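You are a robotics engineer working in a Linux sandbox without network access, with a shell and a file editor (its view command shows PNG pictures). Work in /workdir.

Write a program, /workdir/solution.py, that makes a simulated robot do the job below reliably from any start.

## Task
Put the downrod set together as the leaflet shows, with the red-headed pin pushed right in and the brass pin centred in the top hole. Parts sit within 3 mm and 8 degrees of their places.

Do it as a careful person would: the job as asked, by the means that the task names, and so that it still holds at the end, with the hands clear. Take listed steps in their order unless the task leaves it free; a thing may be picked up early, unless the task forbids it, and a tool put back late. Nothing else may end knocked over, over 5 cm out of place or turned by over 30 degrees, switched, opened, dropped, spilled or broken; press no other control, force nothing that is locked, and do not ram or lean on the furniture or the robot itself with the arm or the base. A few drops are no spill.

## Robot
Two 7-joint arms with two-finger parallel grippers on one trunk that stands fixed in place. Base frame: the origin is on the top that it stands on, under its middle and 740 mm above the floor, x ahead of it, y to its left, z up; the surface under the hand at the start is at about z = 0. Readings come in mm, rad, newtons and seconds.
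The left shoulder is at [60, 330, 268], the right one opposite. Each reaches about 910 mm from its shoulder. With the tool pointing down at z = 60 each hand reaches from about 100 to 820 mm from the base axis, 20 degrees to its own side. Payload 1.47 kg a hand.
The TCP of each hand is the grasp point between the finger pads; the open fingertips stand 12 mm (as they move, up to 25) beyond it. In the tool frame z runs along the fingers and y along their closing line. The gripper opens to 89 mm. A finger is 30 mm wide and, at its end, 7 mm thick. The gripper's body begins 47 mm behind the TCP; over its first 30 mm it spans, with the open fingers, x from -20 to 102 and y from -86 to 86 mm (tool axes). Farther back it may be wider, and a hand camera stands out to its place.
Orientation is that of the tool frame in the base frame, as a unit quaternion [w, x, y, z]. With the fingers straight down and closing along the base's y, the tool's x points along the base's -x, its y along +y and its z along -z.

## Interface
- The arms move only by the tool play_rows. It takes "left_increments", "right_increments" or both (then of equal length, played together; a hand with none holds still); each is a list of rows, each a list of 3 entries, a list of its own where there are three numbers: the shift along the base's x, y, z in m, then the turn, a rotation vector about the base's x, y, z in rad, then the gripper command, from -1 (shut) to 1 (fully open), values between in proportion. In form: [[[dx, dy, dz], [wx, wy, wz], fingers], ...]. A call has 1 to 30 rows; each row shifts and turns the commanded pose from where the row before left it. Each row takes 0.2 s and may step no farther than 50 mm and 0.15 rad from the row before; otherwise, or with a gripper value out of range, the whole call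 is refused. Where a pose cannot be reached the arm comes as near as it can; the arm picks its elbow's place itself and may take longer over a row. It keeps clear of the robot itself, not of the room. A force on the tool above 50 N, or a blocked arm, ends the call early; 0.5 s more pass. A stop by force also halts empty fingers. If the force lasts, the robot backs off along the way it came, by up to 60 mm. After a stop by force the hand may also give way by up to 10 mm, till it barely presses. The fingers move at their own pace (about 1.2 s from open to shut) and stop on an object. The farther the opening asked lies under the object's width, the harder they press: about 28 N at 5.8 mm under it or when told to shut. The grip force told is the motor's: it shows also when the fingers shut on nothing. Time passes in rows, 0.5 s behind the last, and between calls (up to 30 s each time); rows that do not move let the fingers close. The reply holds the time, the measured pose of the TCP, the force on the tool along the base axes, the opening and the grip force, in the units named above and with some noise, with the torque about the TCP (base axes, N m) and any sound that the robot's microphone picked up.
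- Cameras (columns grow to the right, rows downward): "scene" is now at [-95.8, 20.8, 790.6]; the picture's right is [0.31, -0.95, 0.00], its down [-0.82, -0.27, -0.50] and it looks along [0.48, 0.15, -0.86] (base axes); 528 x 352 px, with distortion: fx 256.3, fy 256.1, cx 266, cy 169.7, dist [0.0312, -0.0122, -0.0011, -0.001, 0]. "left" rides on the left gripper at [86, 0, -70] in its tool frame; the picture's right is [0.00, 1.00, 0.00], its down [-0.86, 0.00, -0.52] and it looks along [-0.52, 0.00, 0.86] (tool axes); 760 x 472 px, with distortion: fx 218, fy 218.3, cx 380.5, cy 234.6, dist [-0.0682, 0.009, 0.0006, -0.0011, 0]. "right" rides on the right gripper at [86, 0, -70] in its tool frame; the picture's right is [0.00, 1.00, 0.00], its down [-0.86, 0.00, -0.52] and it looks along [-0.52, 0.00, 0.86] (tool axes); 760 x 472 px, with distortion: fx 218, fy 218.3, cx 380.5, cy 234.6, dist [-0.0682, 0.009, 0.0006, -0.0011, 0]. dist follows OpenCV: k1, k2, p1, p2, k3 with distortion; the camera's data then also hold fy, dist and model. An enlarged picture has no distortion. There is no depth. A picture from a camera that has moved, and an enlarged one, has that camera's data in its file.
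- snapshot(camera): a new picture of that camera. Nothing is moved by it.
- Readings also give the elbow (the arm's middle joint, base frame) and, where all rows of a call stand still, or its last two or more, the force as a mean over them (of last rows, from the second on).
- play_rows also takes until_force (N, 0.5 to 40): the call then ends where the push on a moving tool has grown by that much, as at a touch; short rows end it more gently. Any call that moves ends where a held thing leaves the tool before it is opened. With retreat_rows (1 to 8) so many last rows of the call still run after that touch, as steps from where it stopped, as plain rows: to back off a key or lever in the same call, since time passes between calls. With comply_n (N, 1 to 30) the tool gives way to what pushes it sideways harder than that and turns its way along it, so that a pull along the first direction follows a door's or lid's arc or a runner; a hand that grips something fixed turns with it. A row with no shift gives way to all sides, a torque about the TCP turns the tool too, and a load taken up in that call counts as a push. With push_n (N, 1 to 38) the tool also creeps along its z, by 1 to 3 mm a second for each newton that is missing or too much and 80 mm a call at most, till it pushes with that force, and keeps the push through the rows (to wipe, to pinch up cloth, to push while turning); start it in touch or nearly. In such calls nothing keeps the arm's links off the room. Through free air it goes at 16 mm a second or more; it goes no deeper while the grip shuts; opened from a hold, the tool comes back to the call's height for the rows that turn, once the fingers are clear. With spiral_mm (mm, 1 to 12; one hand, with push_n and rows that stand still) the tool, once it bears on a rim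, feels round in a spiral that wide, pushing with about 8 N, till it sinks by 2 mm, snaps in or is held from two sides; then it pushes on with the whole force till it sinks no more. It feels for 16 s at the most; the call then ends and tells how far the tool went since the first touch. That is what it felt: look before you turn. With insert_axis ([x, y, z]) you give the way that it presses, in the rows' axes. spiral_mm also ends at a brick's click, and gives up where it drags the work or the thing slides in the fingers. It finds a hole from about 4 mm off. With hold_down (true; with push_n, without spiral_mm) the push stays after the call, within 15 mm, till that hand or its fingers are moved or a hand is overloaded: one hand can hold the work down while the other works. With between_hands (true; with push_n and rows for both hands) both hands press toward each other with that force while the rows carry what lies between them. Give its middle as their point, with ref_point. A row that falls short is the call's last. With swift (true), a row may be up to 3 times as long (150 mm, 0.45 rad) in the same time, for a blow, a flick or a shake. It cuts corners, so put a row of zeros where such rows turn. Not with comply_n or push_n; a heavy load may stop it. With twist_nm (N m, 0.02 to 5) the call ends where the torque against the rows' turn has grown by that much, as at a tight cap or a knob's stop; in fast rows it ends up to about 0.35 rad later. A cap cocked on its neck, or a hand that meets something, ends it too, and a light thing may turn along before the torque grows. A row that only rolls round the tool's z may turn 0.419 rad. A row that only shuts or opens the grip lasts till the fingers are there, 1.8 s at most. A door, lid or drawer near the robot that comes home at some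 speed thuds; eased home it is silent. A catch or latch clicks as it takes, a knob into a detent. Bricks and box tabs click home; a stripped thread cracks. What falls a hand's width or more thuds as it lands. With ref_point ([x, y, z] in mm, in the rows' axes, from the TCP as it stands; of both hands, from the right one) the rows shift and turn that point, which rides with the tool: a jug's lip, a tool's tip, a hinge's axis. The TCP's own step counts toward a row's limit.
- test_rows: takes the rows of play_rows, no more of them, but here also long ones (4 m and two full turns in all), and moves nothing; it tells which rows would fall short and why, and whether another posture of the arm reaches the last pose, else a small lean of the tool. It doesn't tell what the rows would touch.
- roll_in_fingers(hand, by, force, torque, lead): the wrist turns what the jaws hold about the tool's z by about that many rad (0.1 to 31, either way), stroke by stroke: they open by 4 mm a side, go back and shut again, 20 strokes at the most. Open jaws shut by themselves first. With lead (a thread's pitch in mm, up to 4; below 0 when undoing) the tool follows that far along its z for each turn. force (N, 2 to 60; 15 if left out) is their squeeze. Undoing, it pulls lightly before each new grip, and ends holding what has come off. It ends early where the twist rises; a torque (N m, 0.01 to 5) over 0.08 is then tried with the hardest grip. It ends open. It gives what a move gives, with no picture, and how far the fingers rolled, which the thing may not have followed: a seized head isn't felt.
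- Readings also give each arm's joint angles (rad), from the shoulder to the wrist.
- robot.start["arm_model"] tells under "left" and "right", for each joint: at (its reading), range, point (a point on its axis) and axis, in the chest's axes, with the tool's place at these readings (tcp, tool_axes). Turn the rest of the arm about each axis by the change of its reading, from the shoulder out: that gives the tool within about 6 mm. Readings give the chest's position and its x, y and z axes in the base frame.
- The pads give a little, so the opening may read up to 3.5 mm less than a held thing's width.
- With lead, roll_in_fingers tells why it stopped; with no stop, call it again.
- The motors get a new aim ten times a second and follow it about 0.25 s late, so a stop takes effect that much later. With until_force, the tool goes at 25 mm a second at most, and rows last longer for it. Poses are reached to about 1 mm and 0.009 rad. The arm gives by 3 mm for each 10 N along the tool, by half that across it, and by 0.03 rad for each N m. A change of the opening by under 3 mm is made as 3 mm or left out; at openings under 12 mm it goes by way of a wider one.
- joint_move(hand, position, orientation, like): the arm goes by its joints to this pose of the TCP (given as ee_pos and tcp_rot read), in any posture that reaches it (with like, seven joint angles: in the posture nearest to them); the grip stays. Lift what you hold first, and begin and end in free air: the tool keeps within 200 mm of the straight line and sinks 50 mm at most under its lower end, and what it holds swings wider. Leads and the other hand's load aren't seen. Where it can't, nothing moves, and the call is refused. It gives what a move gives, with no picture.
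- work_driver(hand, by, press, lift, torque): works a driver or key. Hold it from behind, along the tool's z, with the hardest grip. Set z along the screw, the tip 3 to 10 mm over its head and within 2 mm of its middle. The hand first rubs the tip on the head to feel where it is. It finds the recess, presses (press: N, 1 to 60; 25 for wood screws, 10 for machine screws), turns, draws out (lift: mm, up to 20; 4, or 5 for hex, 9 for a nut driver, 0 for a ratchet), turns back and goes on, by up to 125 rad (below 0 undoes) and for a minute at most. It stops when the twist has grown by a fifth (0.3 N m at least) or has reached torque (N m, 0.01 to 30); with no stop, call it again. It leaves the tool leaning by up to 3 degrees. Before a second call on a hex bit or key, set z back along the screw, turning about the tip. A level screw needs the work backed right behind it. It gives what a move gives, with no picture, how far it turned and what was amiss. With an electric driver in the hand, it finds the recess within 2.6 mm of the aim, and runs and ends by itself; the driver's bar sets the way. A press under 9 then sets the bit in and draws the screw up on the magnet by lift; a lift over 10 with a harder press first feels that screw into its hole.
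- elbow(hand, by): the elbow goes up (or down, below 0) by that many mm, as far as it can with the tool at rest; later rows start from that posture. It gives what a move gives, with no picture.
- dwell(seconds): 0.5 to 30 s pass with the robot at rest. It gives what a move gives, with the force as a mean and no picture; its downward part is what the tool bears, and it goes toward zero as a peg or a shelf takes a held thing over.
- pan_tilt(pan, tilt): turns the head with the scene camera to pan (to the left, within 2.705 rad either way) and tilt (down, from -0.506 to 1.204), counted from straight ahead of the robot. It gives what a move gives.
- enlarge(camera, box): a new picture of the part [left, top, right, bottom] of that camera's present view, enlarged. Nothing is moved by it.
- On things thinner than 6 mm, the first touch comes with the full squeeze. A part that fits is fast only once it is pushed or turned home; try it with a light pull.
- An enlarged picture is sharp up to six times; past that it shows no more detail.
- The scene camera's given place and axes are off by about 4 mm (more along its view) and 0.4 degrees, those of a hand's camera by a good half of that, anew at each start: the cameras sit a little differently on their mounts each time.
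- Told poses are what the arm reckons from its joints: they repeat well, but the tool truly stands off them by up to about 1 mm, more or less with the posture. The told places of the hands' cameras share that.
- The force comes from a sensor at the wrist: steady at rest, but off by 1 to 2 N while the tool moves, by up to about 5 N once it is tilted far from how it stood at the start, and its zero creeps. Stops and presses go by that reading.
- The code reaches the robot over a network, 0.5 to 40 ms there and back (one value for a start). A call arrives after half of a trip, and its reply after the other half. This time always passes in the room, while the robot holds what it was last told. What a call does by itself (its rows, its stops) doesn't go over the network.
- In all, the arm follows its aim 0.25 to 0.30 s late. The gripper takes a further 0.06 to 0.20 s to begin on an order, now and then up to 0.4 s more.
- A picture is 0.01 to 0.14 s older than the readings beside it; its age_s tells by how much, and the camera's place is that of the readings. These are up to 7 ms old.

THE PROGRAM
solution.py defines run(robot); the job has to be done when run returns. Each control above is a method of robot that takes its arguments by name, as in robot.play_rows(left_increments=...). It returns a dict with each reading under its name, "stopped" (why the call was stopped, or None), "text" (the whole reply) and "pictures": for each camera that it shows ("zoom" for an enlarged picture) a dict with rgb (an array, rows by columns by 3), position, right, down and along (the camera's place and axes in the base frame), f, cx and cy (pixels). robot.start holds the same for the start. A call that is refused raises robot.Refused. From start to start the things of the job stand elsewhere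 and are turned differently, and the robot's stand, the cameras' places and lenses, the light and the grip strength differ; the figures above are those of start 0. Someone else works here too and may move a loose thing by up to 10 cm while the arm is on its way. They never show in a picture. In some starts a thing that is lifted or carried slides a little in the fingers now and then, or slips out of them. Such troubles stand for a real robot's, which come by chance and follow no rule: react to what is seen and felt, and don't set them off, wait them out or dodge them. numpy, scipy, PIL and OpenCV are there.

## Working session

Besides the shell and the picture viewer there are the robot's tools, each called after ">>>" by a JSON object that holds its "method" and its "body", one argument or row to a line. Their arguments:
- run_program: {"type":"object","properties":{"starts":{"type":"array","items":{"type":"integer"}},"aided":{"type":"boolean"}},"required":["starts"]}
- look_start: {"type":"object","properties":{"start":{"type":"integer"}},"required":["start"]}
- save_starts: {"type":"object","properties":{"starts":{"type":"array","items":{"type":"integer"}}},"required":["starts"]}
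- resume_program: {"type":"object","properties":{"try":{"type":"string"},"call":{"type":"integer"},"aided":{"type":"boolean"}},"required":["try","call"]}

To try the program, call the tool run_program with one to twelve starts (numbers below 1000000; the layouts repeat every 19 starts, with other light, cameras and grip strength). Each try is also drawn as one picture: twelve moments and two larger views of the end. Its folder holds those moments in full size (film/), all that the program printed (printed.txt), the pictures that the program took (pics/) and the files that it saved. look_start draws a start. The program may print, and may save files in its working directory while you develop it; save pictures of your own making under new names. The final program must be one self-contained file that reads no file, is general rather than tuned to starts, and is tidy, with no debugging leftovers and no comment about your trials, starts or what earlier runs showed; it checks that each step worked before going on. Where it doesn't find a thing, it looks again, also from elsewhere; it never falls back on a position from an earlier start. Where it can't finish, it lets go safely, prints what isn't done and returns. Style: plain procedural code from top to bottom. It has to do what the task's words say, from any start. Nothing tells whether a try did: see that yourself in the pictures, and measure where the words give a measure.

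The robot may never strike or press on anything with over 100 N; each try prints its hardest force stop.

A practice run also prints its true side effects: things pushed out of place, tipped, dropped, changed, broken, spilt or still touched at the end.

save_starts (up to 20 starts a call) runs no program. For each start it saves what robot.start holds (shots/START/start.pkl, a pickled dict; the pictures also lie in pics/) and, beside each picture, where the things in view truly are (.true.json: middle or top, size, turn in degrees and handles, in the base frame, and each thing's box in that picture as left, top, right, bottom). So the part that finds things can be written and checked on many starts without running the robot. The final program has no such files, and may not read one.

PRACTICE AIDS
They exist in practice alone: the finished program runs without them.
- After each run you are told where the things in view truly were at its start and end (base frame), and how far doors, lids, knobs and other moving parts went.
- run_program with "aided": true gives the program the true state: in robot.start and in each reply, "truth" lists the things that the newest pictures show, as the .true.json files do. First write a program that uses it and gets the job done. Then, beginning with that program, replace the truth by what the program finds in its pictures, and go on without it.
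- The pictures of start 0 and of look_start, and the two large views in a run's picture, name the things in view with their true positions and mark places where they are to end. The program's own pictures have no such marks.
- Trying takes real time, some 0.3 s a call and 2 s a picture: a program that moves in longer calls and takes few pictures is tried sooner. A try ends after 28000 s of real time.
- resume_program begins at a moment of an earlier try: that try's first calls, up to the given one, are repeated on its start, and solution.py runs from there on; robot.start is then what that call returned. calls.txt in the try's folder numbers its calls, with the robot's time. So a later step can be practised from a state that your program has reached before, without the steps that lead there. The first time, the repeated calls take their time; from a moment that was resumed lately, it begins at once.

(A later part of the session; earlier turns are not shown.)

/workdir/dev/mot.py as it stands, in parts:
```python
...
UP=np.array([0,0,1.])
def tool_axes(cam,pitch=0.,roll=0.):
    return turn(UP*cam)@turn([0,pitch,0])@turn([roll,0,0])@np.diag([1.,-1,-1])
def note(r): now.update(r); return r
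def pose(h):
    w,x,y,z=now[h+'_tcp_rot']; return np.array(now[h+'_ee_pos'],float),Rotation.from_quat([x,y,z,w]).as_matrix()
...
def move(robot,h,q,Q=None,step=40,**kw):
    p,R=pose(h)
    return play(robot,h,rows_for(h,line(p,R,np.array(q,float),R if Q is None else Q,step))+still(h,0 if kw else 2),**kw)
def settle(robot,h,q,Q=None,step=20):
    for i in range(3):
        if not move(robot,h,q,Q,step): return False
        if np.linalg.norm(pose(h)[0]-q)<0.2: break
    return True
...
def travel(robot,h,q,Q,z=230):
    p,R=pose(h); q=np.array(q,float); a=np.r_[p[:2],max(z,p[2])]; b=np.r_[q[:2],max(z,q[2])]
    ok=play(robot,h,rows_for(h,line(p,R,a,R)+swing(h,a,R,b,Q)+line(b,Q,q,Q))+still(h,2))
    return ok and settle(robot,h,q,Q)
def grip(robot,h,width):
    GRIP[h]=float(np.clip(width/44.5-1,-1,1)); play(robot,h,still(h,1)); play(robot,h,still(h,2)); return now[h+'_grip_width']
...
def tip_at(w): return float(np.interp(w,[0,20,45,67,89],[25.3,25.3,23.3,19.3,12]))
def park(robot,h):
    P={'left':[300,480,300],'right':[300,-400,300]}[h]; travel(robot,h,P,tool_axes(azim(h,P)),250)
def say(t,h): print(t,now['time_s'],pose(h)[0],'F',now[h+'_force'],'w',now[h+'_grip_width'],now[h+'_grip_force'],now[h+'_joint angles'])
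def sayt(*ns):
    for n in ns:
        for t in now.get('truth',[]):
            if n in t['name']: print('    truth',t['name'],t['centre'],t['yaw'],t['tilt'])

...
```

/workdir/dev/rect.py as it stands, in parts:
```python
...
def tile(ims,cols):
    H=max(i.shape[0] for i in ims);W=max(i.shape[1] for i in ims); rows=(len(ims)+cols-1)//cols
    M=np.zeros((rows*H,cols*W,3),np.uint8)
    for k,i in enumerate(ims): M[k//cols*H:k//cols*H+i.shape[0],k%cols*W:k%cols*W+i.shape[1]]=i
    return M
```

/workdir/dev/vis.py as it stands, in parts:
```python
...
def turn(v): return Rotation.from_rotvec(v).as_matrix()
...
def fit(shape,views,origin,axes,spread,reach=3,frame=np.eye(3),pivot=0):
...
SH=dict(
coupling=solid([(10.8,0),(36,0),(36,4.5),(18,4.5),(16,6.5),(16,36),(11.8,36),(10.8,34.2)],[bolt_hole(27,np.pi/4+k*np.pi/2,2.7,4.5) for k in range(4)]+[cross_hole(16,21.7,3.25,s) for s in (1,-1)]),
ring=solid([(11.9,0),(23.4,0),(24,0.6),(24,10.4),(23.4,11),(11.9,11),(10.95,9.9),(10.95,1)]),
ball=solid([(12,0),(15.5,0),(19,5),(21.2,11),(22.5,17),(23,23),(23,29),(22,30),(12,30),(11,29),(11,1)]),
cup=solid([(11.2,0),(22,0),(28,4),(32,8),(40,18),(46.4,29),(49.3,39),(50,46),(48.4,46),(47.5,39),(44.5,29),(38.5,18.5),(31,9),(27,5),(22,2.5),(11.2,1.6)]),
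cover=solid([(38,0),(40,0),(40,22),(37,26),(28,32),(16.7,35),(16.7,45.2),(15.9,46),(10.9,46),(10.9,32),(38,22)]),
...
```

```bash
cd /workdir; cat dev/mot.py; cat dev/t_rod.py; cat dev/t2.py; cat dev/show.py
```

```text
import pickle
SHOULDER={'left':np.array([60.,330.]),'right':np.array([60.,-330.])}
now={}; CAL={h:dict(tilt=np.zeros(3),shift=np.zeros(3),mount=np.zeros(6)) for h in SHOULDER}; GRIP={'left':1.0,'right':1.0}; LENS={}; LOG=[]
def wrap(a): return (a+np.pi)%(2*np.pi)-np.pi
def heading(a): return np.array([np.cos(a),np.sin(a),0.])
def bearing(v): return np.arctan2(v[1],v[0])
UP=np.array([0,0,1.])
def tool_axes(cam,pitch=0.,roll=0.):
    return turn(UP*cam)@turn([0,pitch,0])@turn([roll,0,0])@np.diag([1.,-1,-1])
def note(r): now.update(r); return r
def pose(h):
    w,x,y,z=now[h+'_tcp_rot']; return np.array(now[h+'_ee_pos'],float),Rotation.from_quat([x,y,z,w]).as_matrix()
def rows_for(h,path):
    p,R=pose(h); rows=[]
    for q,Q in path:
        rows.append([((q-p)/1000).tolist(),Rotation.from_matrix(Q@R.T).as_rotvec().tolist(),GRIP[h]]); p,R=q,Q
    return rows
def play(robot,h,rows,**kw):
    for i in range(0,len(rows),30):
        r=note(robot.play_rows(**{h+'_increments':rows[i:i+30]},**kw))
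        if r['stopped']: print('  stopped:',r['stopped']); return False
    return True
def still(h,n): return [[[0,0,0],[0,0,0],GRIP[h]]]*n
def line(p,R,q,Q,step=40):
    w=Rotation.from_matrix(Q@R.T).as_rotvec(); n=int(np.ceil(max(np.linalg.norm(q-p)/step,np.linalg.norm(w)/0.13,1e-3)))
    return [(p+(q-p)*s,turn(w*s)@R) for s in np.arange(1,n+1)/n]
def move(robot,h,q,Q=None,step=40,**kw):
    p,R=pose(h)
    return play(robot,h,rows_for(h,line(p,R,np.array(q,float),R if Q is None else Q,step))+still(h,0 if kw else 2),**kw)
def settle(robot,h,q,Q=None,step=20):
    for i in range(3):
        if not move(robot,h,q,Q,step): return False
        if np.linalg.norm(pose(h)[0]-q)<0.2: break
    return True
def swing(h,p,R,q,Q,step=40):
    b0,b1=bearing(p[:2]-SHOULDER[h]),bearing(q[:2]-SHOULDER[h])
    c0,c1=[bearing(np.cross(UP,M[:,1])[:2]+M[:2,0]) for M in (R,Q)]
    c0=b0+wrap(c0-b0); c1=b1+wrap(c1-b1)
    r0,r1=np.linalg.norm(p[:2]-SHOULDER[h]),np.linalg.norm(q[:2]-SHOULDER[h])
    L0,L1=turn(-UP*c0)@R,turn(-UP*c1)@Q; w=Rotation.from_matrix(L1@L0.T).as_rotvec()
    n=int(np.ceil(max(np.linalg.norm([r1-r0,max(r0,r1)*(b1-b0),q[2]-p[2]])/step,np.hypot(c1-c0,np.linalg.norm(w))/0.13,1e-3)))
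    return [(np.r_[SHOULDER[h],p[2]+(q[2]-p[2])*s]+(r0+(r1-r0)*s)*heading(b0+(b1-b0)*s),turn(UP*(c0+(c1-c0)*s))@turn(w*s)@L0) for s in np.arange(1,n+1)/n]
def travel(robot,h,q,Q,z=230):
    p,R=pose(h); q=np.array(q,float); a=np.r_[p[:2],max(z,p[2])]; b=np.r_[q[:2],max(z,q[2])]
    ok=play(robot,h,rows_for(h,line(p,R,a,R)+swing(h,a,R,b,Q)+line(b,Q,q,Q))+still(h,2))
    return ok and settle(robot,h,q,Q)
def grip(robot,h,width):
    GRIP[h]=float(np.clip(width/44.5-1,-1,1)); play(robot,h,still(h,1)); play(robot,h,still(h,2)); return now[h+'_grip_width']
def picture(robot,h,P,radius,tag=''):
    p,R=pose(h); v=mounted(dict(LENS[h],tcp=p,tool=R),CAL[h]['mount']); P=np.array(P,float)
    uv=project(v,P+radius*np.vstack([np.eye(3),-np.eye(3)])@v['axes'].T); c=project(v,P)
    half=np.clip(max(np.abs(uv-c)[:,1].max(),np.abs(uv-c)[:,0].max()/1.61),236/6,236)*np.array([380/236,1])
    c=np.clip(c,half,[760,472]-half)
    pic=robot.enlarge(camera=h,box=[float(x) for x in (*(c-half),*(c+half))])['pictures']['zoom']
    LOG.append(dict(tag=tag,h=h,pic=dict(pic),S={k:v for k,v in now.items() if k not in('pictures','text')},cal=dict(CAL[h])))
    return pic
def look(robot,h,P,radius,tag=''): return dict(make_view(picture(robot,h,P,radius,tag),CAL[h]),log=LOG[-1])
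def dump(): pickle.dump(LOG,open('log.pkl','wb'))
def tr(n): return [t for t in now['truth'] if t['name']==n][0]
def begin(robot):
    note(robot.start); np.set_printoptions(precision=2,suppress=True,linewidth=200)
    for h in SHOULDER: LENS[h]=dict(rgb=None,f=218,fy=218.3,cx=380.5,cy=234.6,dist=np.array([-0.0682,0.009,0.0006,-0.0011,0]))
def lookpose(P,dist,elev,az):
    R=tool_axes(az,(np.pi/2-elev)-np.radians(31.2))
    return np.array(P)-R@CAM_AXES[:,2]*dist-R@CAM_AT,R

def azim(h,P): return bearing(np.array(P[:2])-SHOULDER[h])
def calibrate(robot,h,P):
    pics=[]; dw=[]; tcps=[]
    for c,zs in ((np.pi/2,(260,75)),(-np.pi/2,(75,260)),(0,(150,))):
        for z in zs:
            travel(robot,h,[P[0],P[1],z],tool_axes(azim(h,P)+c),200); note(robot.dwell(seconds=0.5))
            pics.append(picture(robot,h,[P[0],P[1],18],48,'cal')); v=make_view(pics[-1],CAL[h]); p,R=pose(h)
            dw.append(Rotation.from_matrix(R@v['tool'].T).as_rotvec()); tcps.append(p)
    CAL[h]['tilt']=np.mean(dw,0); CAL[h]['shift']=np.mean([p-make_view(k,CAL[h])['tcp'] for p,k in zip(tcps,pics)],0)
    V=[make_view(k,CAL[h]) for k in pics]; sh=SH['coupling']
    o,M,s=fit(sh,V[1:2],[P[0],P[1],0],np.eye(3),[5,5,5,0,0,0],8); M,s2=spin(sh,V[1],o,M)
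    x0=np.r_[np.zeros(6),P[0],P[1],0,0]; x=x0.copy(); sig=np.r_[[2.5]*3,[0.005]*3,5,5,0.5,0.1]
    for reach in (7,2,0.5,0):
        F=[match(sh,mounted(v,x[:6]),x[6:9],turn(UP*x[9])@M,reach) for v in V]
        x=least_squares(lambda x:np.hstack([0.2*misfit(m,mounted(m['view'],x[:6]),x[6:9],turn(UP*x[9])@M) for m in F]+[(x-x0)/sig]),x,loss='soft_l1',x_scale=sig,max_nfev=20).x
    CAL[h]['mount']=x[:6]; M=turn(UP*x[9])@M
    print(h,'cal',{k:v.round(5).tolist() for k,v in CAL[h].items()},x[6:9],np.degrees(bearing(M[:,0])),[round(m['score'],2) for m in F],s2)
    return x[6:9],M
def tip_at(w): return float(np.interp(w,[0,20,45,67,89],[25.3,25.3,23.3,19.3,12]))
def park(robot,h):
    P={'left':[300,480,300],'right':[300,-400,300]}[h]; travel(robot,h,P,tool_axes(azim(h,P)),250)
def say(t,h): print(t,now['time_s'],pose(h)[0],'F',now[h+'_force'],'w',now[h+'_grip_width'],now[h+'_grip_force'],now[h+'_joint angles'])
def sayt(*ns):
    for n in ns:
        for t in now.get('truth',[]):
            if n in t['name']: print('    truth',t['name'],t['centre'],t['yaw'],t['tilt'])

def cal0():
    CAL['right']={k:np.array(v) for k,v in {'tilt': [0.00073, 0.00203, 0.00113], 'shift': [0.93586, 0.63856, 0.55499], 'mount': [-0.76328, -1.34905, 1.06752, -0.00091, 0.00336, 0.00071]}.items()}
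    CAL['left']={k:np.array(v) for k,v in {'tilt': [0.00122, 0.00217, 0.00107], 'shift': [-0.15718, 0.63619, -0.13549], 'mount': [2.22638, 1.34578, -3.05319, 0.00104, 0.00364, -0.00086]}.items()}
def run(robot):
    begin(robot); cal0()
    try: go(robot)
    finally: dump()
def axes_along(d):
    d=unit(d); y=unit(np.cross(UP,d)); return np.c_[np.cross(y,d),y,d]
def align(u,v):
    w=np.cross(unit(u),unit(v)); return turn(unit(w)*np.arctan2(np.linalg.norm(w),unit(u)@unit(v)))
def register(shape,v,o,M,spread=(1,1,1,0,0,0.02)):
    o2,M2,s=fit(shape,[v],o,M,spread,2); 
    v['eye']=o+M@M2.T@(v['eye']-o2); v['axes']=M@M2.T@v['axes']; return o2-o,np.degrees(bearing(M2[:,0])),s
def first(robot):
    o=np.array([408,220.6,0]); ROD=np.array(tr('short downrod')['centre']); h='left'
    park(robot,'right')
    W=np.array([320,170,0.]); da=np.radians(-8.8); c=azim(h,o)
    grip(robot,h,55)
    travel(robot,h,[o[0],o[1],16+24.5],tool_axes(c),200)
    grip(robot,h,0); p0=pose(h)[0]
    travel(robot,h,[W[0],W[1],p0[2]+1],tool_axes(c+da),p0[2]+30)
    grip(robot,h,55); move(robot,h,[W[0],W[1],90])
    v=look(robot,h,W+18*UP,45,'coup'); W,WM,s=fit(SH['coupling'],[v],W,np.eye(3),[3,3,0.3,0,0,0.1],3); print('coupling',W,np.degrees(bearing(WM[:,0])),s)
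    c=np.radians(-60); travel(robot,h,[ROD[0],ROD[1],200],tool_axes(c),220)
    v=look(robot,h,[ROD[0],ROD[1],130],30,'rod'); o,M,s=fit(SH['rod'],[v],[ROD[0],ROD[1],0],np.eye(3),[3,3,0.3,0.01,0.01,0],4,pivot=145)
    M,s2=spin(SH['rod'],v,o,M); o,M,s=fit(SH['rod'],[v],o,M,[3,3,0.3,0.01,0.01,0.05],1,pivot=145); a=bearing(M[:,0]); top=o+145*M[:,2]; print('rod',top,M[:,2],np.degrees(a),s,s2)
    grip(robot,h,40); settle(robot,h,top-UP*8,tool_axes(c)); grip(robot,h,0)
    p0,R0=pose(h); move(robot,h,p0+UP*60,step=20)
    da=wrap(2*(bearing(WM[:,0])-a))/2
    travel(robot,h,[W[0],W[1],p0[2]+46],turn(UP*da)@R0,p0[2]+60)
    p,R=pose(h); ro=p+R@R0.T@(o-p0); rM=R@R0.T@M
    v=look(robot,h,W+UP*45,40,'rodin')
    o2,M2,s=fit(SH['coupling'],[v],W,WM,[1,1,0.3,0,0,0.02],2); print('coupling',o2,np.degrees(bearing(M2[:,0])),s)
    o3,M3,s=fit(SH['rod'],[v],ro,rM,[1,1,0.3,0.01,0.01,0.05],2); print('rod in hand',ro,o3,M3[:,2],np.degrees(bearing(M3[:,0])),s)
    d=(o2-o3)*[1,1,0]; settle(robot,h,p+d-UP*6)
    move(robot,h,p+d-UP*45,until_force=5); say('rod down',h)
    sayt('motor','short')
    grip(robot,h,40); p=pose(h)[0]; move(robot,h,p+UP*60)
    v=look(robot,h,W+UP*20,40,'coup'); o2,M2,s=fit(SH['coupling'],[v],W,WM,[1,1,0.3,0,0,0.02],2); print('coupling',o2,np.degrees(bearing(M2[:,0])),s)
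    v=look(robot,h,W+UP*135,30,'rod'); o3,M3,s=fit(SH['rod'],[v],o2+5*UP,M2,[.3,.3,1,0.01,0.01,0.05],3); print('rod',o3,M3[:,2],np.degrees(bearing(M3[:,0])),s); sayt('motor','short')
    grip(robot,h,89); park(robot,h)
    # red pin
    h='right'; t=tr('red-headed pin'); d=unit(heading(np.radians(t['yaw']))+0.11*UP); o=np.array(t['centre'])-25*d; M=axes_along(d); c=bearing(-d)
    V=[]
    for dc in (1.2,0):
        travel(robot,h,[*(o+43*d)[:2],70],tool_axes(c+dc),200); V.append(look(robot,h,o+25*d,32,'red'))
    o,M,s=fit(SH['red'],V,o,M,[2,2,2,0.05,0.05,0],2,frame=M,pivot=25); print('red',o,M[:,2],o+43*M[:,2],s)
    c=bearing(-M[:,2]); head=o+37.5*M[:,2]
    grip(robot,h,30); R=tool_axes(c); settle(robot,h,np.r_[(head-16*R[:,0])[:2],40],R); settle(robot,h,np.r_[(head-16*R[:,0])[:2],27],R); say('at red',h)
    grip(robot,h,0); say('gripped',h); p0,R0=pose(h); lo,lM=R0.T@(o-p0),R0.T@M
    move(robot,h,p0+50*UP); say('lifted',h)
    v=look(robot,h,o+25*d+50*UP,32,'redheld'); o2,M2,s=fit(SH['red'],[v],v['tcp']+v['tool']@lo,v['tool']@lM,[1,1,0.5,0,0.02,0.02],2,frame=v['tool'],pivot=43)
    print('in hand',lo,lM[:,2],v['tool'].T@(o2-v['tcp']),v['tool'].T@M2[:,2],s)
def go(robot):
    GRIP['right']=-1; h='right'; g='left'
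    W=np.array([320.83,170.09,0]); WM=turn(UP*np.radians(0.57)); d=WM[:,0]; H=W+21.7*UP-16*d
    lo=np.array([52.85,0.19,24.89]); lM=axes_along([-0.993,0,-0.115])
    Rn=tool_axes(0,0,np.radians(48)); R=align(Rn@lM[:,2],-d)@Rn
    travel(robot,h,H-30*d-R@lo,R,200); say('staged',h)
    grip(robot,g,40); travel(robot,g,W+UP*(150+25-20),tool_axes(np.pi/2),230); say('left at',g); grip(robot,g,0); say('hold',g)
    for i in range(4): play(robot,g,[[[0,0,-0.001],[0,0,0],-1]]+still(g,2)); say('press',g)
    settle(robot,h,H-4*d-R@lo,R); say('pre',h)
    for i in range(2):
        a=look(robot,h,H-8*d,45,'own'); b=look(robot,g,H-8*d,45,'obs')
        for v in (a,b): print('reg',register(SH['coupling'],v,W,WM))
        o,M,s=fit(SH['red'],[a,b],a['tcp']+a['tool']@lo,a['tool']@lM,[1,1,1,0.02,0.02,0],2,frame=a['tool']@lM,pivot=43); print('pin',o-H,M[:,2],s)
        p,R=pose(h); A=align(M[:,2],-d); settle(robot,h,H-4*d+A@(p-o),A@R); say('corrected',h)
    for i in range(21):
        ok=play(robot,h,[[(d*0.002).tolist(),[0,0,0],-1]]+still(h,2)); print(i,pose(h)[0],now['right_force'],now['left_force'],now['text'][now['text'].find('sound'):][:60] if 'sound' in now['text'] else '')
        if not ok or np.linalg.norm(now['right_force'])>30: break
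    a=look(robot,h,H-8*d,45,'own'); b=look(robot,g,H-8*d,45,'obs'); sayt('motor','short','red'); robot.snapshot(camera='scene')
import sys,pickle,glob,cv2,numpy as np
sys.path.insert(0,'/workdir/dev')
from rect import tile
run=sys.argv[1]; d=sorted(glob.glob(f'/workdir/runs/{run}*'))[-1] if run!='last' else sorted(glob.glob('/workdir/runs/*'))[-1]
L=pickle.load(open(d+'/log.pkl','rb'))
if len(sys.argv)==2: print(d,[(i,e['tag'],e['h'][0]) for i,e in enumerate(L)]); sys.exit()
cols,sc=int(sys.argv[2]),float(sys.argv[3]); ims=[]
for a in sys.argv[4:]:
    for i in ([int(a)] if a.lstrip('-').isdigit() else [i for i,e in enumerate(L) if e['tag'].startswith(a)]):
        e=L[i]; im=(255*(e['pic']['rgb'][...,::-1]/255.)**0.75).astype(np.uint8)
        for uv in e.get('draw',{}).values():
            for u,v in uv:
                if abs(u)<2000 and abs(v)<2000: cv2.circle(im,(int(round(u)),int(round(v))),1 if sc<0.8 else 0,(0,255,0),-1)
        im=cv2.resize(im[::-1,::-1],None,fx=sc,fy=sc,interpolation=cv2.INTER_AREA); cv2.putText(im,f"{i} {e['tag']} {e['h'][0]}",(3,14),0,0.5,(0,255,255),1); ims.append(im)
cv2.imwrite('/workdir/pics/m1.png',tile(ims,cols))
```

```bash
cd /workdir; cat dev/base.py dev/rect.py dev/mont.py; ls shots/0 shots/0/pics; cat shots/0/pics/000_scene.true.json | head -c 5000; ls runs/010_start0; cat runs/010_start0/printed.txt | tail -50
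```

```text
import numpy as np, cv2, pickle
from scipy.spatial.transform import Rotation as Rot

def q2R(q):
    return Rot.from_quat([q[1], q[2], q[3], q[0]]).as_matrix()
def R2q(R):
    x,y,z,w = Rot.from_matrix(R).as_quat(); return [float(w),float(x),float(y),float(z)]
DOWN = np.array([[-1.,0,0],[0,1,0],[0,0,-1]])
def Rz(a): return Rot.from_rotvec([0,0,a]).as_matrix()
def Ry(a): return Rot.from_rotvec([0,a,0]).as_matrix()
def Rx(a): return Rot.from_rotvec([a,0,0]).as_matrix()
S={}
def upd(r):
    S.update({k:v for k,v in r.items()}); return r
def pose(h): return np.array(S[h+'_ee_pos']), q2R(S[h+'_tcp_rot'])
def move(robot,h,p,R=None,g=1,step=45,**kw):
    p0,R0=pose(h)
    if R is None: R=R0
    d=np.array(p,float)-p0; w=Rot.from_matrix(R@R0.T).as_rotvec()
    n=int(max(1,np.ceil(np.linalg.norm(d)/step),np.ceil(np.linalg.norm(w)/0.14)))
    rows=[[list(d/n/1000),list(w/n),g]]*n
    while rows:
        r=upd(robot.play_rows(**{h+'_increments':rows[:30]},**kw)); rows=rows[30:]
        if r['stopped']: print('STOP',r['stopped']); break
    return r
CAM_T=np.array([86.,0,-70]); 
def proj(pic,P):
    P=np.atleast_2d(np.array(P,float))-pic['position']
    x=P@pic['right']/(P@pic['along']); y=P@pic['down']/(P@pic['along'])
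    if 'dist' in pic:
        k1,k2,p1,p2,k3=pic['dist']; r2=x*x+y*y; k=1+k1*r2+k2*r2*r2
        x,y=x*k+2*p1*x*y+p2*(r2+2*x*x), y*k+p1*(r2+2*y*y)+2*p2*x*y
    return np.stack([pic['f']*x+pic['cx'],pic.get('fy',pic['f'])*y+pic['cy']],-1)
def campic(h):
    p,R=pose(h); d=dict(ST['pictures'][h]); 
    d.update(position=p+R@CAM_T,right=R@[0,1,0],down=R@[-.8547,0,-.5191],along=R@[-.5191,0,.8547]); return d
ST={}
def zoom(robot,h,P,k=6):
    u,v=proj(campic(h),P)[0]; w=380/k; hh=236/k
    u=np.clip(u,w,760-w); v=np.clip(v,hh,472-hh)
    return robot.enlarge(camera=h,box=[float(u-w),float(v-hh),float(u+w),float(v+hh)])['pictures']['zoom']
def truth(r,n): return [t for t in r['truth'] if t['name']==n][0]
LOG=[]
def rec(tag,pic,h):
    LOG.append(dict(tag=tag,h=h,pic={k:v for k,v in pic.items()},S={k:v for k,v in S.items() if k not in('pictures','text')}))
    return pic
def dump(): pickle.dump(LOG,open('log.pkl','wb'))
def lookpose(P,dist,elev,az):
    """tool pose whose camera looks at P from azimuth az (direction from P to camera), elevation elev"""
    tilt=(np.pi/2-elev)-np.radians(31.27)
    R=Rz(az-np.pi)@Ry(-tilt)@DOWN
    along=R@[-.5191,0,.8547]
    return np.array(P)-along*dist-R@CAM_T,R
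import sys; sys.path.insert(0,'/workdir/dev')
from base import *
def rect(pic,O,U,V,ur,vr,s,grid=10):
    us=np.arange(ur[0],ur[1],1/s); vs=np.arange(vr[1],vr[0],-1/s)
    uu,vv=np.meshgrid(us,vs); P=np.array(O,float)+uu[...,None]*np.array(U,float)+vv[...,None]*np.array(V,float)
    m=proj(pic,P.reshape(-1,3)).reshape(*uu.shape,2).astype(np.float32)
    im=cv2.remap(pic['rgb'],m[...,0],m[...,1],cv2.INTER_CUBIC)[...,::-1].copy()
    im=(255*(im/255.)**0.7).astype(np.uint8); o=im.copy()
    if grid:
        for u in range(int(np.ceil(ur[0]/grid))*grid,int(ur[1]),grid):
            x=int(round((u-ur[0])*s)); cv2.line(o,(x,0),(x,9999),(0,0,255) if u==0 else (255,255,0),1); cv2.putText(im,str(u),(x+1,10),0,0.33,(0,255,255),1); cv2.putText(o,str(u),(x+1,10),0,0.33,(0,255,255),1)
        for v in range(int(np.ceil(vr[0]/grid))*grid,int(vr[1]),grid):
            y=int(round((vr[1]-v)*s)); cv2.line(o,(0,y),(9999,y),(0,0,255) if v==0 else (255,255,0),1); cv2.putText(im,str(v),(1,y-1),0,0.33,(0,255,255),1); cv2.putText(o,str(v),(1,y-1),0,0.33,(0,255,255),1)
    return cv2.addWeighted(im,0.7,o,0.3,0)
def tile(ims,cols):
    H=max(i.shape[0] for i in ims);W=max(i.shape[1] for i in ims); rows=(len(ims)+cols-1)//cols
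    M=np.zeros((rows*H,cols*W,3),np.uint8)
    for k,i in enumerate(ims): M[k//cols*H:k//cols*H+i.shape[0],k%cols*W:k%cols*W+i.shape[1]]=i
    return M
import sys,cv2,numpy as np
# mont.py out cols scale files...
out,cols,sc=sys.argv[1],int(sys.argv[2]),float(sys.argv[3]); fs=sys.argv[4:]
ims=[]
for f in fs:
    rot=f.endswith('@'); f=f.rstrip('@')
    im=cv2.imread(f)
    if rot: im=im[::-1,::-1].copy()
    im=cv2.resize(im,None,fx=sc,fy=sc,interpolation=cv2.INTER_AREA if sc<1 else cv2.INTER_CUBIC)
    cv2.putText(im,'/'.join(f.split('/')[-3:]).replace('/pics','')[-32:],(3,14),0,0.45,(0,255,255),1); ims.append(im)
H=max(i.shape[0] for i in ims);W=max(i.shape[1] for i in ims)
rows=(len(ims)+cols-1)//cols
M=np.zeros((rows*H,cols*W,3),np.uint8)
for k,i in enumerate(ims): M[k//cols*H:k//cols*H+i.shape[0],k%cols*W:k%cols*W+i.shape[1]]=i
cv2.imwrite(out,M)
shots/0:
pics
start.pkl

shots/0/pics:
000_left.json
000_left.png
000_left.true.json
000_right.json
000_right.png
000_right.true.json
000_scene.json
000_scene.png
000_scene.true.json
{"time_s": 0.0, "things": [{"name": "motor coupling", "centre": [408.0, 221.0, 18.0], "size": [72.0, 72.0, 36.0], "yaw": -171.0, "tilt": 0, "foot_top_z": [0.0, 36.0], "box": [248, 143, 267, 160]}, {"name": "short downrod", "centre": [370.0, 405.0, 73.0], "size": [21.0, 21.0, 145.0], "yaw": -60.0, "tilt": 0, "foot_top_z": [0.0, 145.0], "box": [195, 120, 209, 146]}, {"name": "red-headed pin", "centre": [428.0, 70.0, 5.0], "size": [50.0, 13.0, 13.0], "yaw": -121.0, "tilt": 13, "foot_top_z": [-5.0, 15.0], "box": [293, 153, 304, 163]}, {"name": "coupling cover", "centre": [204.0, 430.0, 23.0], "size": [80.0, 80.0, 46.0], "yaw": 135.0, "tilt": 0, "foot_top_z": [0.0, 46.0]}, {"name": "trim ring", "centre": [300.0, 315.0, 6.0], "size": [48.0, 48.0, 11.0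], "yaw": 62.0, "tilt": 0, "foot_top_z": [0.0, 11.0], "box": [215, 162, 229, 175]}, {"name": "ceiling cup", "centre": [410.0, -83.0, 23.0], "size": [100.0, 100.0, 46.0], "yaw": -43.0, "tilt": 0, "foot_top_z": [0.0, 46.0], "box": [327, 155, 358, 182]}, {"name": "hanger ball", "centre": [190.0, 142.0, 15.0], "size": [46.0, 46.0, 30.0], "yaw": -90.0, "tilt": 0, "foot_top_z": [0.0, 30.0], "box": [251, 201, 265, 216]}, {"name": "brass pin", "centre": [302.0, 55.0, 6.0], "size": [42.0, 6.0, 6.0], "yaw": -131.0, "tilt": 11, "foot_top_z": [2.0, 10.0]}, {"name": "downrod leaflet", "centre": [613.0, 196.0, 133.0], "size": [420.0, 193.0, 265.0], "yaw": -93.0, "tilt": 0, "foot_top_z": [0.0, 265.0], "box": [222, 32, 352, 146]}]}calls.txt
film
film.png
log.pkl
pics
printed.txt
solution.py
staged 118.8 [219.4 155.   34.9] F [0.4, -0.5, 0.3] w 12.7 27.6 [1.094, 0.358, 0.133, 2.313, 2.81, 0.374, -1.538]
left at 128.2 [320.  170.3 155.2] F [-0.1, -0.1, -0.1] w 40.0 0.0 [-0.066, -0.571, 0.604, 2.697, 0.389, 0.969, 1.801]
hold 130.5 [320.4 169.9 155.3] F [0.0, -0.4, 0.1] w 20.9 28.0 [-0.068, -0.569, 0.607, 2.695, 0.387, 0.97, 1.808]
press 131.7 [320.9 169.9 155.6] F [-0.3, -0.2, 2.3] w 20.9 27.5 [-0.07, -0.565, 0.609, 2.693, 0.386, 0.97, 1.808]
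press 132.8 [321.1 169.7 155.6] F [-1.2, 0.2, 4.7] w 20.9 27.7 [-0.072, -0.564, 0.609, 2.69, 0.384, 0.972, 1.81]
press 134.0 [321.4 170.  155.6] F [-1.6, -0.3, 6.6] w 20.9 27.4 [-0.072, -0.564, 0.607, 2.691, 0.384, 0.97, 1.806]
press 135.2 [321.6 169.6 155.3] F [-1.6, 0.5, 8.5] w 20.9 27.6 [-0.072, -0.562, 0.609, 2.69, 0.384, 0.969, 1.81]
pre 138.9 [245.4 156.   34.6] F [0.3, -0.4, 0.4] w 12.7 27.9 [1.042, 0.38, 0.138, 2.278, 2.704, 0.368, -1.475]
reg (array([ 0.29,  0.32, -0.05]), np.float64(0.29110218358264267), np.float64(0.6452059124432934))
reg (array([ 0.15, -0.2 ,  0.21]), np.float64(0.5734735992621437), np.float64(0.6049427284234549))
pin [-4.54 -0.12  0.76] [-1.   -0.01 -0.  ] 0.5979267370056971
corrected 142.6 [246.1 155.7  33.5] F [0.4, -0.4, 0.4] w 12.7 27.6 [1.037, 0.384, 0.14, 2.279, 2.693, 0.374, -1.464]
reg (array([ 0.52,  0.44, -0.06]), np.float64(0.3262501058275799), np.float64(0.6430689618316694))
reg (array([ 0.11, -0.2 ,  0.16]), np.float64(0.5607906923490671), np.float64(0.604064635228884))
pin [-4.03 -0.29 -0.64] [-1.   -0.01  0.  ] 0.5935023606190238
corrected 146.3 [246.9 155.3  34.3] F [0.5, -0.4, 0.3] w 12.7 27.7 [1.04, 0.38, 0.133, 2.283, 2.702, 0.379, -1.478]
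0 [248.9 156.   34.4] [0.2, -0.6, 0.2] [-1.3, 0.6, 8.3] 
1 [250.9 155.5  34.4] [0.3, -0.5, 0.3] [-1.4, 0.6, 8.4] 
2 [252.4 155.2  34. ] [0.4, 0.1, 0.3] [-1.2, 0.6, 8.3] 
3 [254.9 155.8  33.9] [0.4, -0.3, 0.0] [-1.2, 0.4, 8.3] 
4 [256.6 156.   34. ] [0.4, -0.4, 0.2] [-1.2, 0.6, 8.3] 
5 [258.7 155.9  34. ] [0.3, -0.1, 0.3] [-1.2, 0.4, 8.3] 
6 [261.  155.7  34. ] [0.2, -0.5, 0.1] [-1.2, 0.5, 8.1] 
7 [263.  155.6  33.9] [0.5, -0.2, 0.5] [-1.1, 0.4, 8.2] 
8 [265.  155.9  33.9] [0.4, -0.5, 0.3] [-1.1, 0.3, 8.1] 
9 [266.9 155.5  34.1] [0.6, 0.0, 0.3] [-0.9, 0.3, 8.2] 
10 [268.8 155.7  33.6] [0.6, -0.2, 0.3] [-0.9, 0.2, 8.1] 
11 [270.1 155.7  33.7] [0.4, 0.1, 0.2] [-1.0, 0.4, 8.1] 
12 [272.4 155.7  33.9] [0.7, 0.7, 0.3] [-1.0, 0.3, 8.1] 
13 [274.8 155.4  33.7] [0.0, 0.8, 0.3] [-0.8, 0.3, 8.1] 
14 [276.5 155.5  34. ] [0.1, 0.2, 0.2] [-1.0, 0.2, 8.0] 
15 [278.7 155.7  34.2] [0.6, 0.5, 0.1] [-0.8, 0.2, 8.1] 
16 [280.8 155.8  33.7] [0.4, -0.3, 0.6] [-0.8, 0.1, 8.0] 
17 [282.9 155.9  33.8] [0.3, -0.1, 0.3] [-0.8, 0.2, 7.9] 
18 [284.6 155.9  34.1] [0.8, -0.5, 0.2] [-0.8, 0.1, 8.0] 
19 [286.2 155.7  34.2] [-1.1, -0.6, 0.4] [-0.6, 0.2, 8.0] 
20 [286.4 155.6  34.2] [-3.1, -0.8, 0.8] [-0.6, 0.3, 7.9] 
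    truth motor coupling [321.0, 170.0, 18.0] -179.0 0
    truth short downrod [322.0, 170.0, 78.0] 1.0 0
    truth red-headed pin [316.0, 170.0, 22.0] -179.0 60
```

View /workdir/start0/pics/000_scene.png

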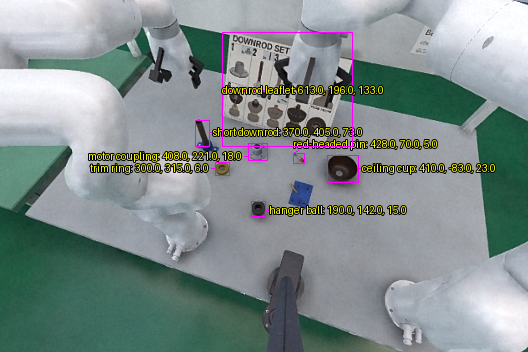

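```bash
cd /workdir; cat > dev/layouts.py <<'E'
import json,glob,numpy as np,cv2,pickle,sys
sys.path.insert(0,'/workdir/dev')
from rect import tile
KEY={'motor coupling':'coupling','short downrod':'rod','red-headed pin':'red','coupling cover':'cover','trim ring':'ring','ceiling cup':'cup','hanger ball':'ball','brass pin':'brass','downrod leaflet':'leaflet'}
def truth(n):
    T={}
    for f in glob.glob(f'/workdir/shots/{n}/pics/*.true.json'):
        for t in json.load(open(f))['things']: T[KEY.get(t['name'],t['name'])]=t
    return T
if __name__=='__main__':
    ims=[]
    for n in range(19):
        T=truth(n); im=np.full((260,380,3),255,np.uint8); s=0.3
        P=lambda p:(int(190-p[1]*s),int(235-p[0]*s))
        for y in(330,-330): cv2.circle(im,P((60,y)),int(60*s),(150,150,150),-1)
        for k,t in T.items():
            if k in('leaflet','red','brass'):
                a=np.radians(t['yaw']); u=np.array([np.cos(a),np.sin(a)]); v=np.array([-u[1],u[0]]); c=np.array(t['centre'][:2])
                pts=[P(c+i*u*t['size'][0]/2+j*v*t['size'][1]/2) for i,j in((1,1),(1,-1),(-1,-1),(-1,1))]
                cv2.polylines(im,[np.array(pts)],True,dict(leaflet=(0,0,0),red=(0,0,255),brass=(0,160,200))[k],1 if k=='leaflet' else 2)
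            else:
                cv2.circle(im,P(t['centre']),int(t['size'][0]/2*s),dict(rod=(255,0,0),coupling=(0,150,0)).get(k,(60,60,60)),2 if k in('rod','coupling') else 1); cv2.putText(im,k[:4],P(t['centre']),0,0.33,(0,0,0),1)
        cv2.putText(im,str(n),(3,14),0,0.5,(255,0,0),1); cv2.rectangle(im,(0,0),(379,259),(0,0,0),1); ims.append(im)
        print(n,{k:[int(x) for x in t['centre'][:2]] for k,t in T.items()})
    cv2.imwrite('/workdir/pics/layouts.png',tile(ims,4))
E
python3 dev/layouts.py; tail -5 runs/010_start0/calls.txt
```

```text
0 {'coupling': [408, 221], 'rod': [370, 405], 'red': [428, 70], 'cover': [204, 430], 'ring': [300, 315], 'cup': [410, -83], 'ball': [190, 142], 'brass': [302, 55], 'leaflet': [613, 196]}
1 {'coupling': [355, 108], 'rod': [320, 505], 'red': [175, 247], 'cover': [381, 234], 'ring': [244, 554], 'cup': [204, 15], 'ball': [280, 339], 'brass': [301, 245], 'leaflet': [570, 238]}
2 {'coupling': [119, 84], 'rod': [370, 455], 'red': [322, 177], 'cover': [418, 196], 'ring': [359, 362], 'cup': [356, -32], 'ball': [246, 332], 'brass': [263, 257], 'leaflet': [616, 171]}
3 {'coupling': [227, 196], 'rod': [370, 455], 'red': [106, 114], 'cover': [291, 329], 'ring': [503, 412], 'cup': [409, -92], 'ball': [418, 214], 'brass': [440, 23], 'leaflet': [622, 146]}
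4 {'coupling': [257, 101], 'rod': [320, 405], 'red': [247, -65], 'cover': [316, 220], 'ring': [139, 194], 'cup': [288, -121], 'ball': [354, 22], 'brass': [306, -12], 'leaflet': [553, 253]}
5 {'coupling': [230, 341], 'rod': [370, 355], 'red': [233, -134], 'cover': [136, 130], 'ring': [173, 16], 'cup': [343, -154], 'ball': [351, 176], 'brass': [271, -46], 'leaflet': [597, 38]}
6 {'coupling': [439, -144], 'rod': [223, 18], 'red': [322, -409], 'cover': [184, -272], 'ring': [320, -35], 'cup': [525, -385], 'ball': [557, -522], 'brass': [310, -244], 'leaflet': [491, 63]}
7 {'coupling': [212, 96], 'rod': [370, 255], 'red': [260, -115], 'cover': [351, 104], 'ring': [161, 262], 'cup': [377, -161], 'ball': [174, -109], 'brass': [389, 13], 'leaflet': [596, -3]}
8 {'coupling': [310, 264], 'rod': [320, 505], 'red': [207, -13], 'cover': [125, 441], 'ring': [149, 225], 'cup': [366, 85], 'ball': [426, 275], 'leaflet': [592, 300]}
9 {'coupling': [112, -138], 'rod': [370, 255], 'red': [262, -124], 'cover': [494, 356], 'ring': [218, 241], 'cup': [184, 63], 'ball': [447, 3], 'brass': [305, 57], 'leaflet': [617, 3]}
10 {'coupling': [272, 62], 'rod': [370, 255], 'red': [355, 8], 'cover': [401, -132], 'ring': [118, 198], 'cup': [213, -337], 'ball': [384, -278], 'brass': [261, -54], 'leaflet': [581, -36]}
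11 {'coupling': [137, -241], 'rod': [152, 88], 'red': [211, -294], 'cover': [195, -91], 'ring': [288, 4], 'cup': [517, -367], 'ball': [466, -169], 'brass': [395, -121], 'leaflet': [526, 68]}
12 {'coupling': [412, 195], 'rod': [370, 455], 'red': [80, 72], 'cover': [169, 128], 'ring': [247, 284], 'cup': [288, -125], 'ball': [347, 285], 'brass': [367, 124], 'leaflet': [602, 229]}
13 {'coupling': [353, -120], 'rod': [370, 155], 'red': [188, -163], 'cover': [283, 61], 'ring': [138, 82], 'cup': [222, -397], 'ball': [233, -89], 'brass': [429, -201], 'leaflet': [598, -75]}
14 {'coupling': [362, 53], 'rod': [320, 455], 'red': [212, 76], 'cover': [207, 336], 'ring': [250, 203], 'cup': [118, 205], 'ball': [105, 61], 'brass': [356, 189], 'leaflet': [554, 242]}
15 {'coupling': [367, 138], 'rod': [320, 405], 'red': [203, -74], 'cover': [190, 186], 'ring': [86, 153], 'cup': [93, -118], 'ball': [383, -8], 'brass': [274, 128], 'leaflet': [579, 168]}
16 {'coupling': [382, 180], 'rod': [320, 405], 'red': [208, 95], 'cover': [170, 389], 'ring': [76, 192], 'cup': [332, -98], 'ball': [142, -26], 'brass': [216, 203], 'leaflet': [585, 65]}
17 {'coupling': [191, 104], 'rod': [370, 355], 'red': [172, -18], 'cover': [217, 219], 'ring': [345, 209], 'cup': [219, -118], 'ball': [424, 114], 'brass': [333, 136], 'leaflet': [593, 36]}
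18 {'coupling': [323, -20], 'rod': [370, 255], 'red': [158, -212], 'cover': [145, 72], 'ring': [416, 322], 'cup': [370, -281], 'ball': [252, 73], 'brass': [332, -117], 'leaflet': [608, 120]}
125 169.6 s play_rows
126 170.8 s play_rows
127 170.8 s enlarge
128 170.8 s enlarge
129 170.8 s snapshot
```

View /workdir/pics/layouts.png

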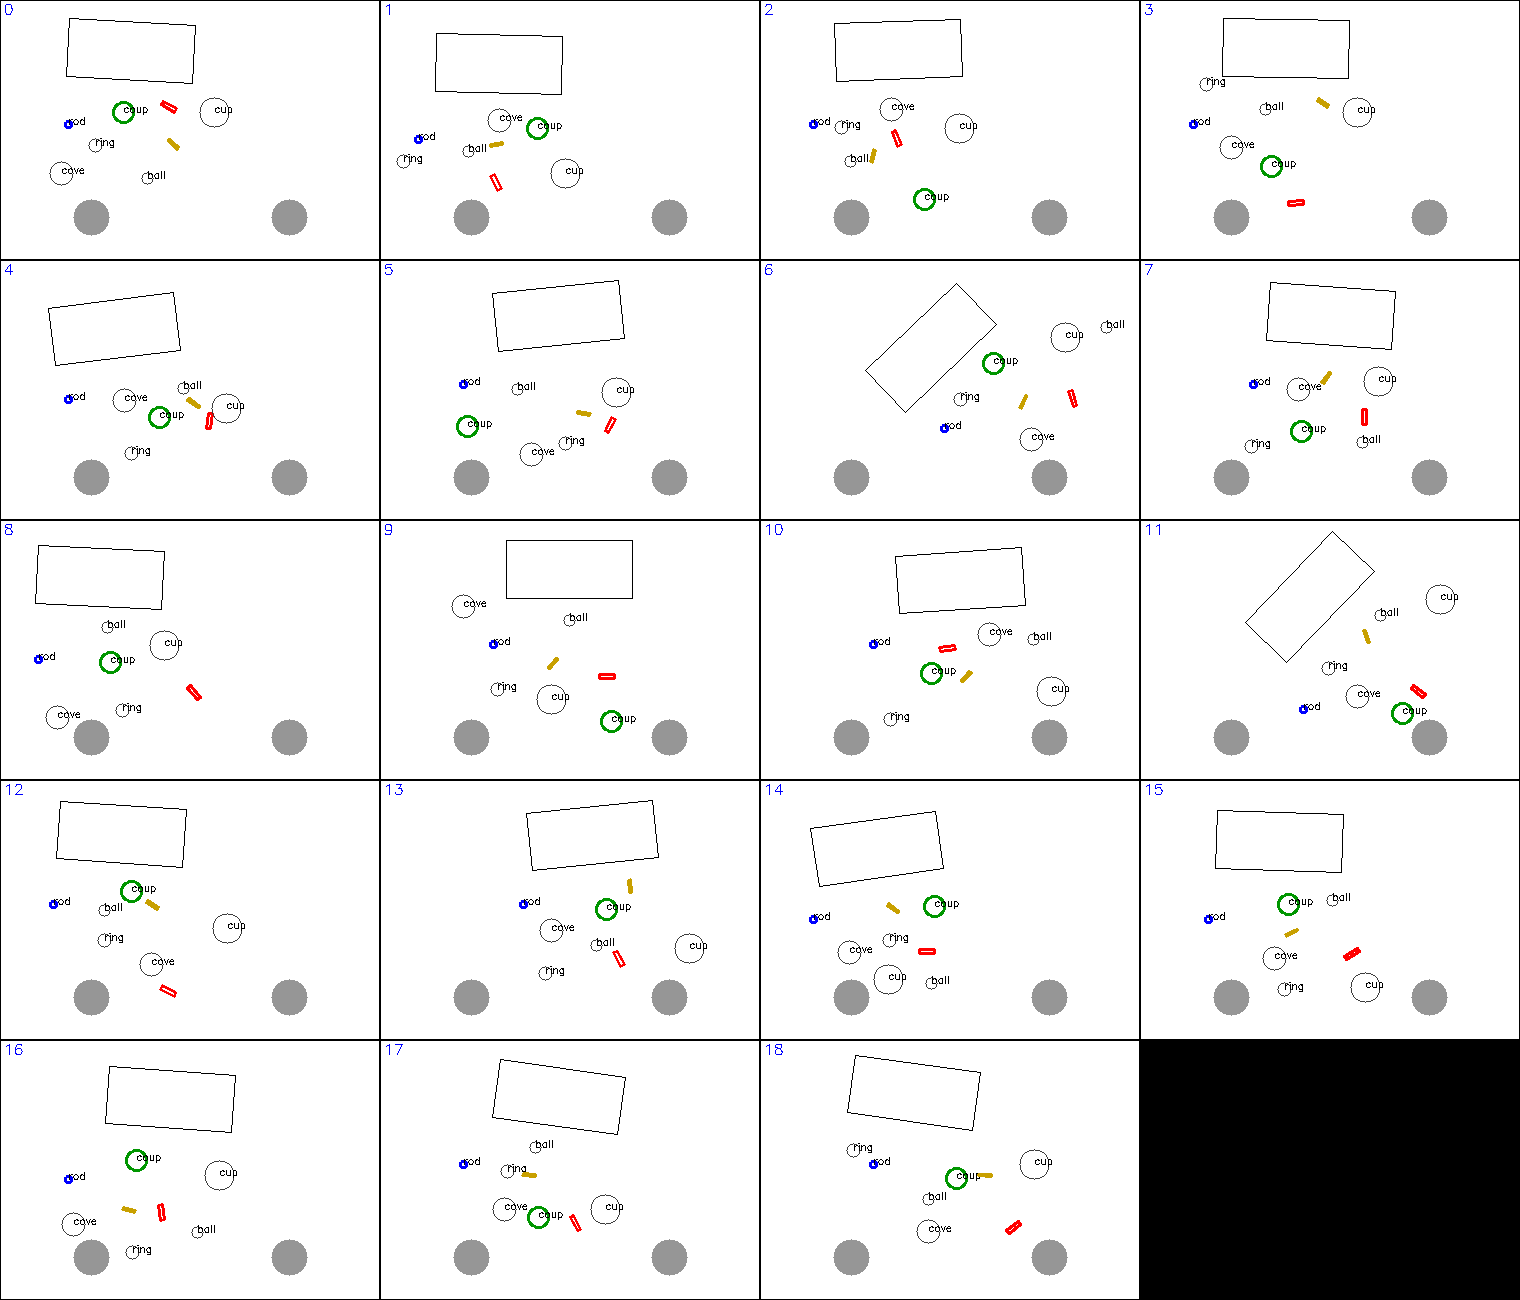

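```bash
cd /workdir; cat > dev/t3.py <<'E'
def snd(): 
    t=now['text']; return t[t.find('sound'):][:80] if 'sound' in t else ''
def stack(robot,h,name,tn,W,WM,c,c2,width,tipz,off=0,rest=0):
    t=tr(tn); P=np.r_[t['centre'][:2],0.]; H=SH[name]['profile'][:,1].max(); Rm=SH[name]['profile'][:,0].max()
    grip(robot,h,width+20); R=tool_axes(c)
    travel(robot,h,P+UP*(H+60),R,220)
    v=look(robot,h,P+UP*H/2,Rm+10,name); o,M,s=fit(SH[name],[v],P,np.eye(3),[3,3,0.3,0,0,0],4); print(name,o,s)
    q=o+off*R[:,1]+UP*(tipz+tip_at(width))
    settle(robot,h,q+UP*30,R); settle(robot,h,q,R); say('at',h); grip(robot,h,0); say('gripped',h)
    p0,R0=pose(h); lo=R0.T@(o-p0); lM=R0.T
    move(robot,h,p0+UP*60,step=20); say('lifted',h)
    p,R=pose(h); v=look(robot,h,p+R@lo+UP*H/2,Rm+10,name+'held'); o2,M2,s=fit(SH[name],[v],v['tcp']+v['tool']@lo,v['tool']@lM,[1,1,1,0.03,0.03,0],3,pivot=tipz)
    print('in hand',lo,v['tool'].T@(o2-v['tcp']),M2[:,2],s); lo=v['tool'].T@(o2-v['tcp'])
    R=tool_axes(c2); top=W+UP*149.5
    travel(robot,h,top+UP*25-R@lo-R[:,0]*(Rm+5),R,p[2]+130)
    v=look(robot,h,top-UP*15,30,'rodtop'); o3,M3,s=fit(SH['rod'],[v],W+4.5*UP,WM,[2,2,0.3,0.005,0.005,0.02],3,pivot=145); top=o3+145*M3[:,2]; print('top',top,s)
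    settle(robot,h,top+UP*25-R@lo,R); settle(robot,h,top+UP*4-R@lo,R)
    v=look(robot,h,top,50,'over')
    z=max(rest,min(149.5-66-tipz,999) if not off else rest)
    move(robot,h,top*[1,1,0]+UP*(z+1)-R@lo,until_force=4); say('down',h); print(snd()); sayt(tn)
    grip(robot,h,width+12); print(snd()); note(robot.dwell(seconds=0.5)); print(snd()); sayt(tn,'motor','short','red')
    move(robot,h,pose(h)[0]*[1,1,0]+UP*210); v=look(robot,h,W+UP*70,80,'after')
def go(robot):
    GRIP['right']=GRIP['left']=-1
    W=np.array([320.83,170.09,0]); WM=turn(UP*np.radians(0.57))
    grip(robot,'right',25); p,R=pose('right'); move(robot,'right',p-R[:,2]*40); move(robot,'right',pose('right')[0]+UP*150); park(robot,'right')
    grip(robot,'left',40); move(robot,'left',pose('left')[0]+UP*80); r=note(robot.snapshot(camera='scene')); T=list(now['truth']); print([(t['name'],t['centre']) for t in T])
    global tr
    tr=lambda n:{'coupling cover':dict(centre=[204,430]),'trim ring':dict(centre=[300,315])}.get(n) or [t for t in T if t['name']==n][0]
    stack(robot,'left','cover','coupling cover',W,WM,0.6,0.,33.4,36,0,4.5)
    stack(robot,'left','ring','trim ring',W,WM,0.,0.,48,2,0,50.5)
    park(robot,'left')
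    stack(robot,'right','cup','ceiling cup',W,WM,0.6,0.,2,36,49,61.5)
    stack(robot,'right','ball','hanger ball',W,WM,1.0,0.,46,20,0,63)
    park(robot,'right'); robot.snapshot(camera='scene')
E
cat dev/vis.py dev/mot.py dev/t3.py > solution.py
```

```text
(no output)
```

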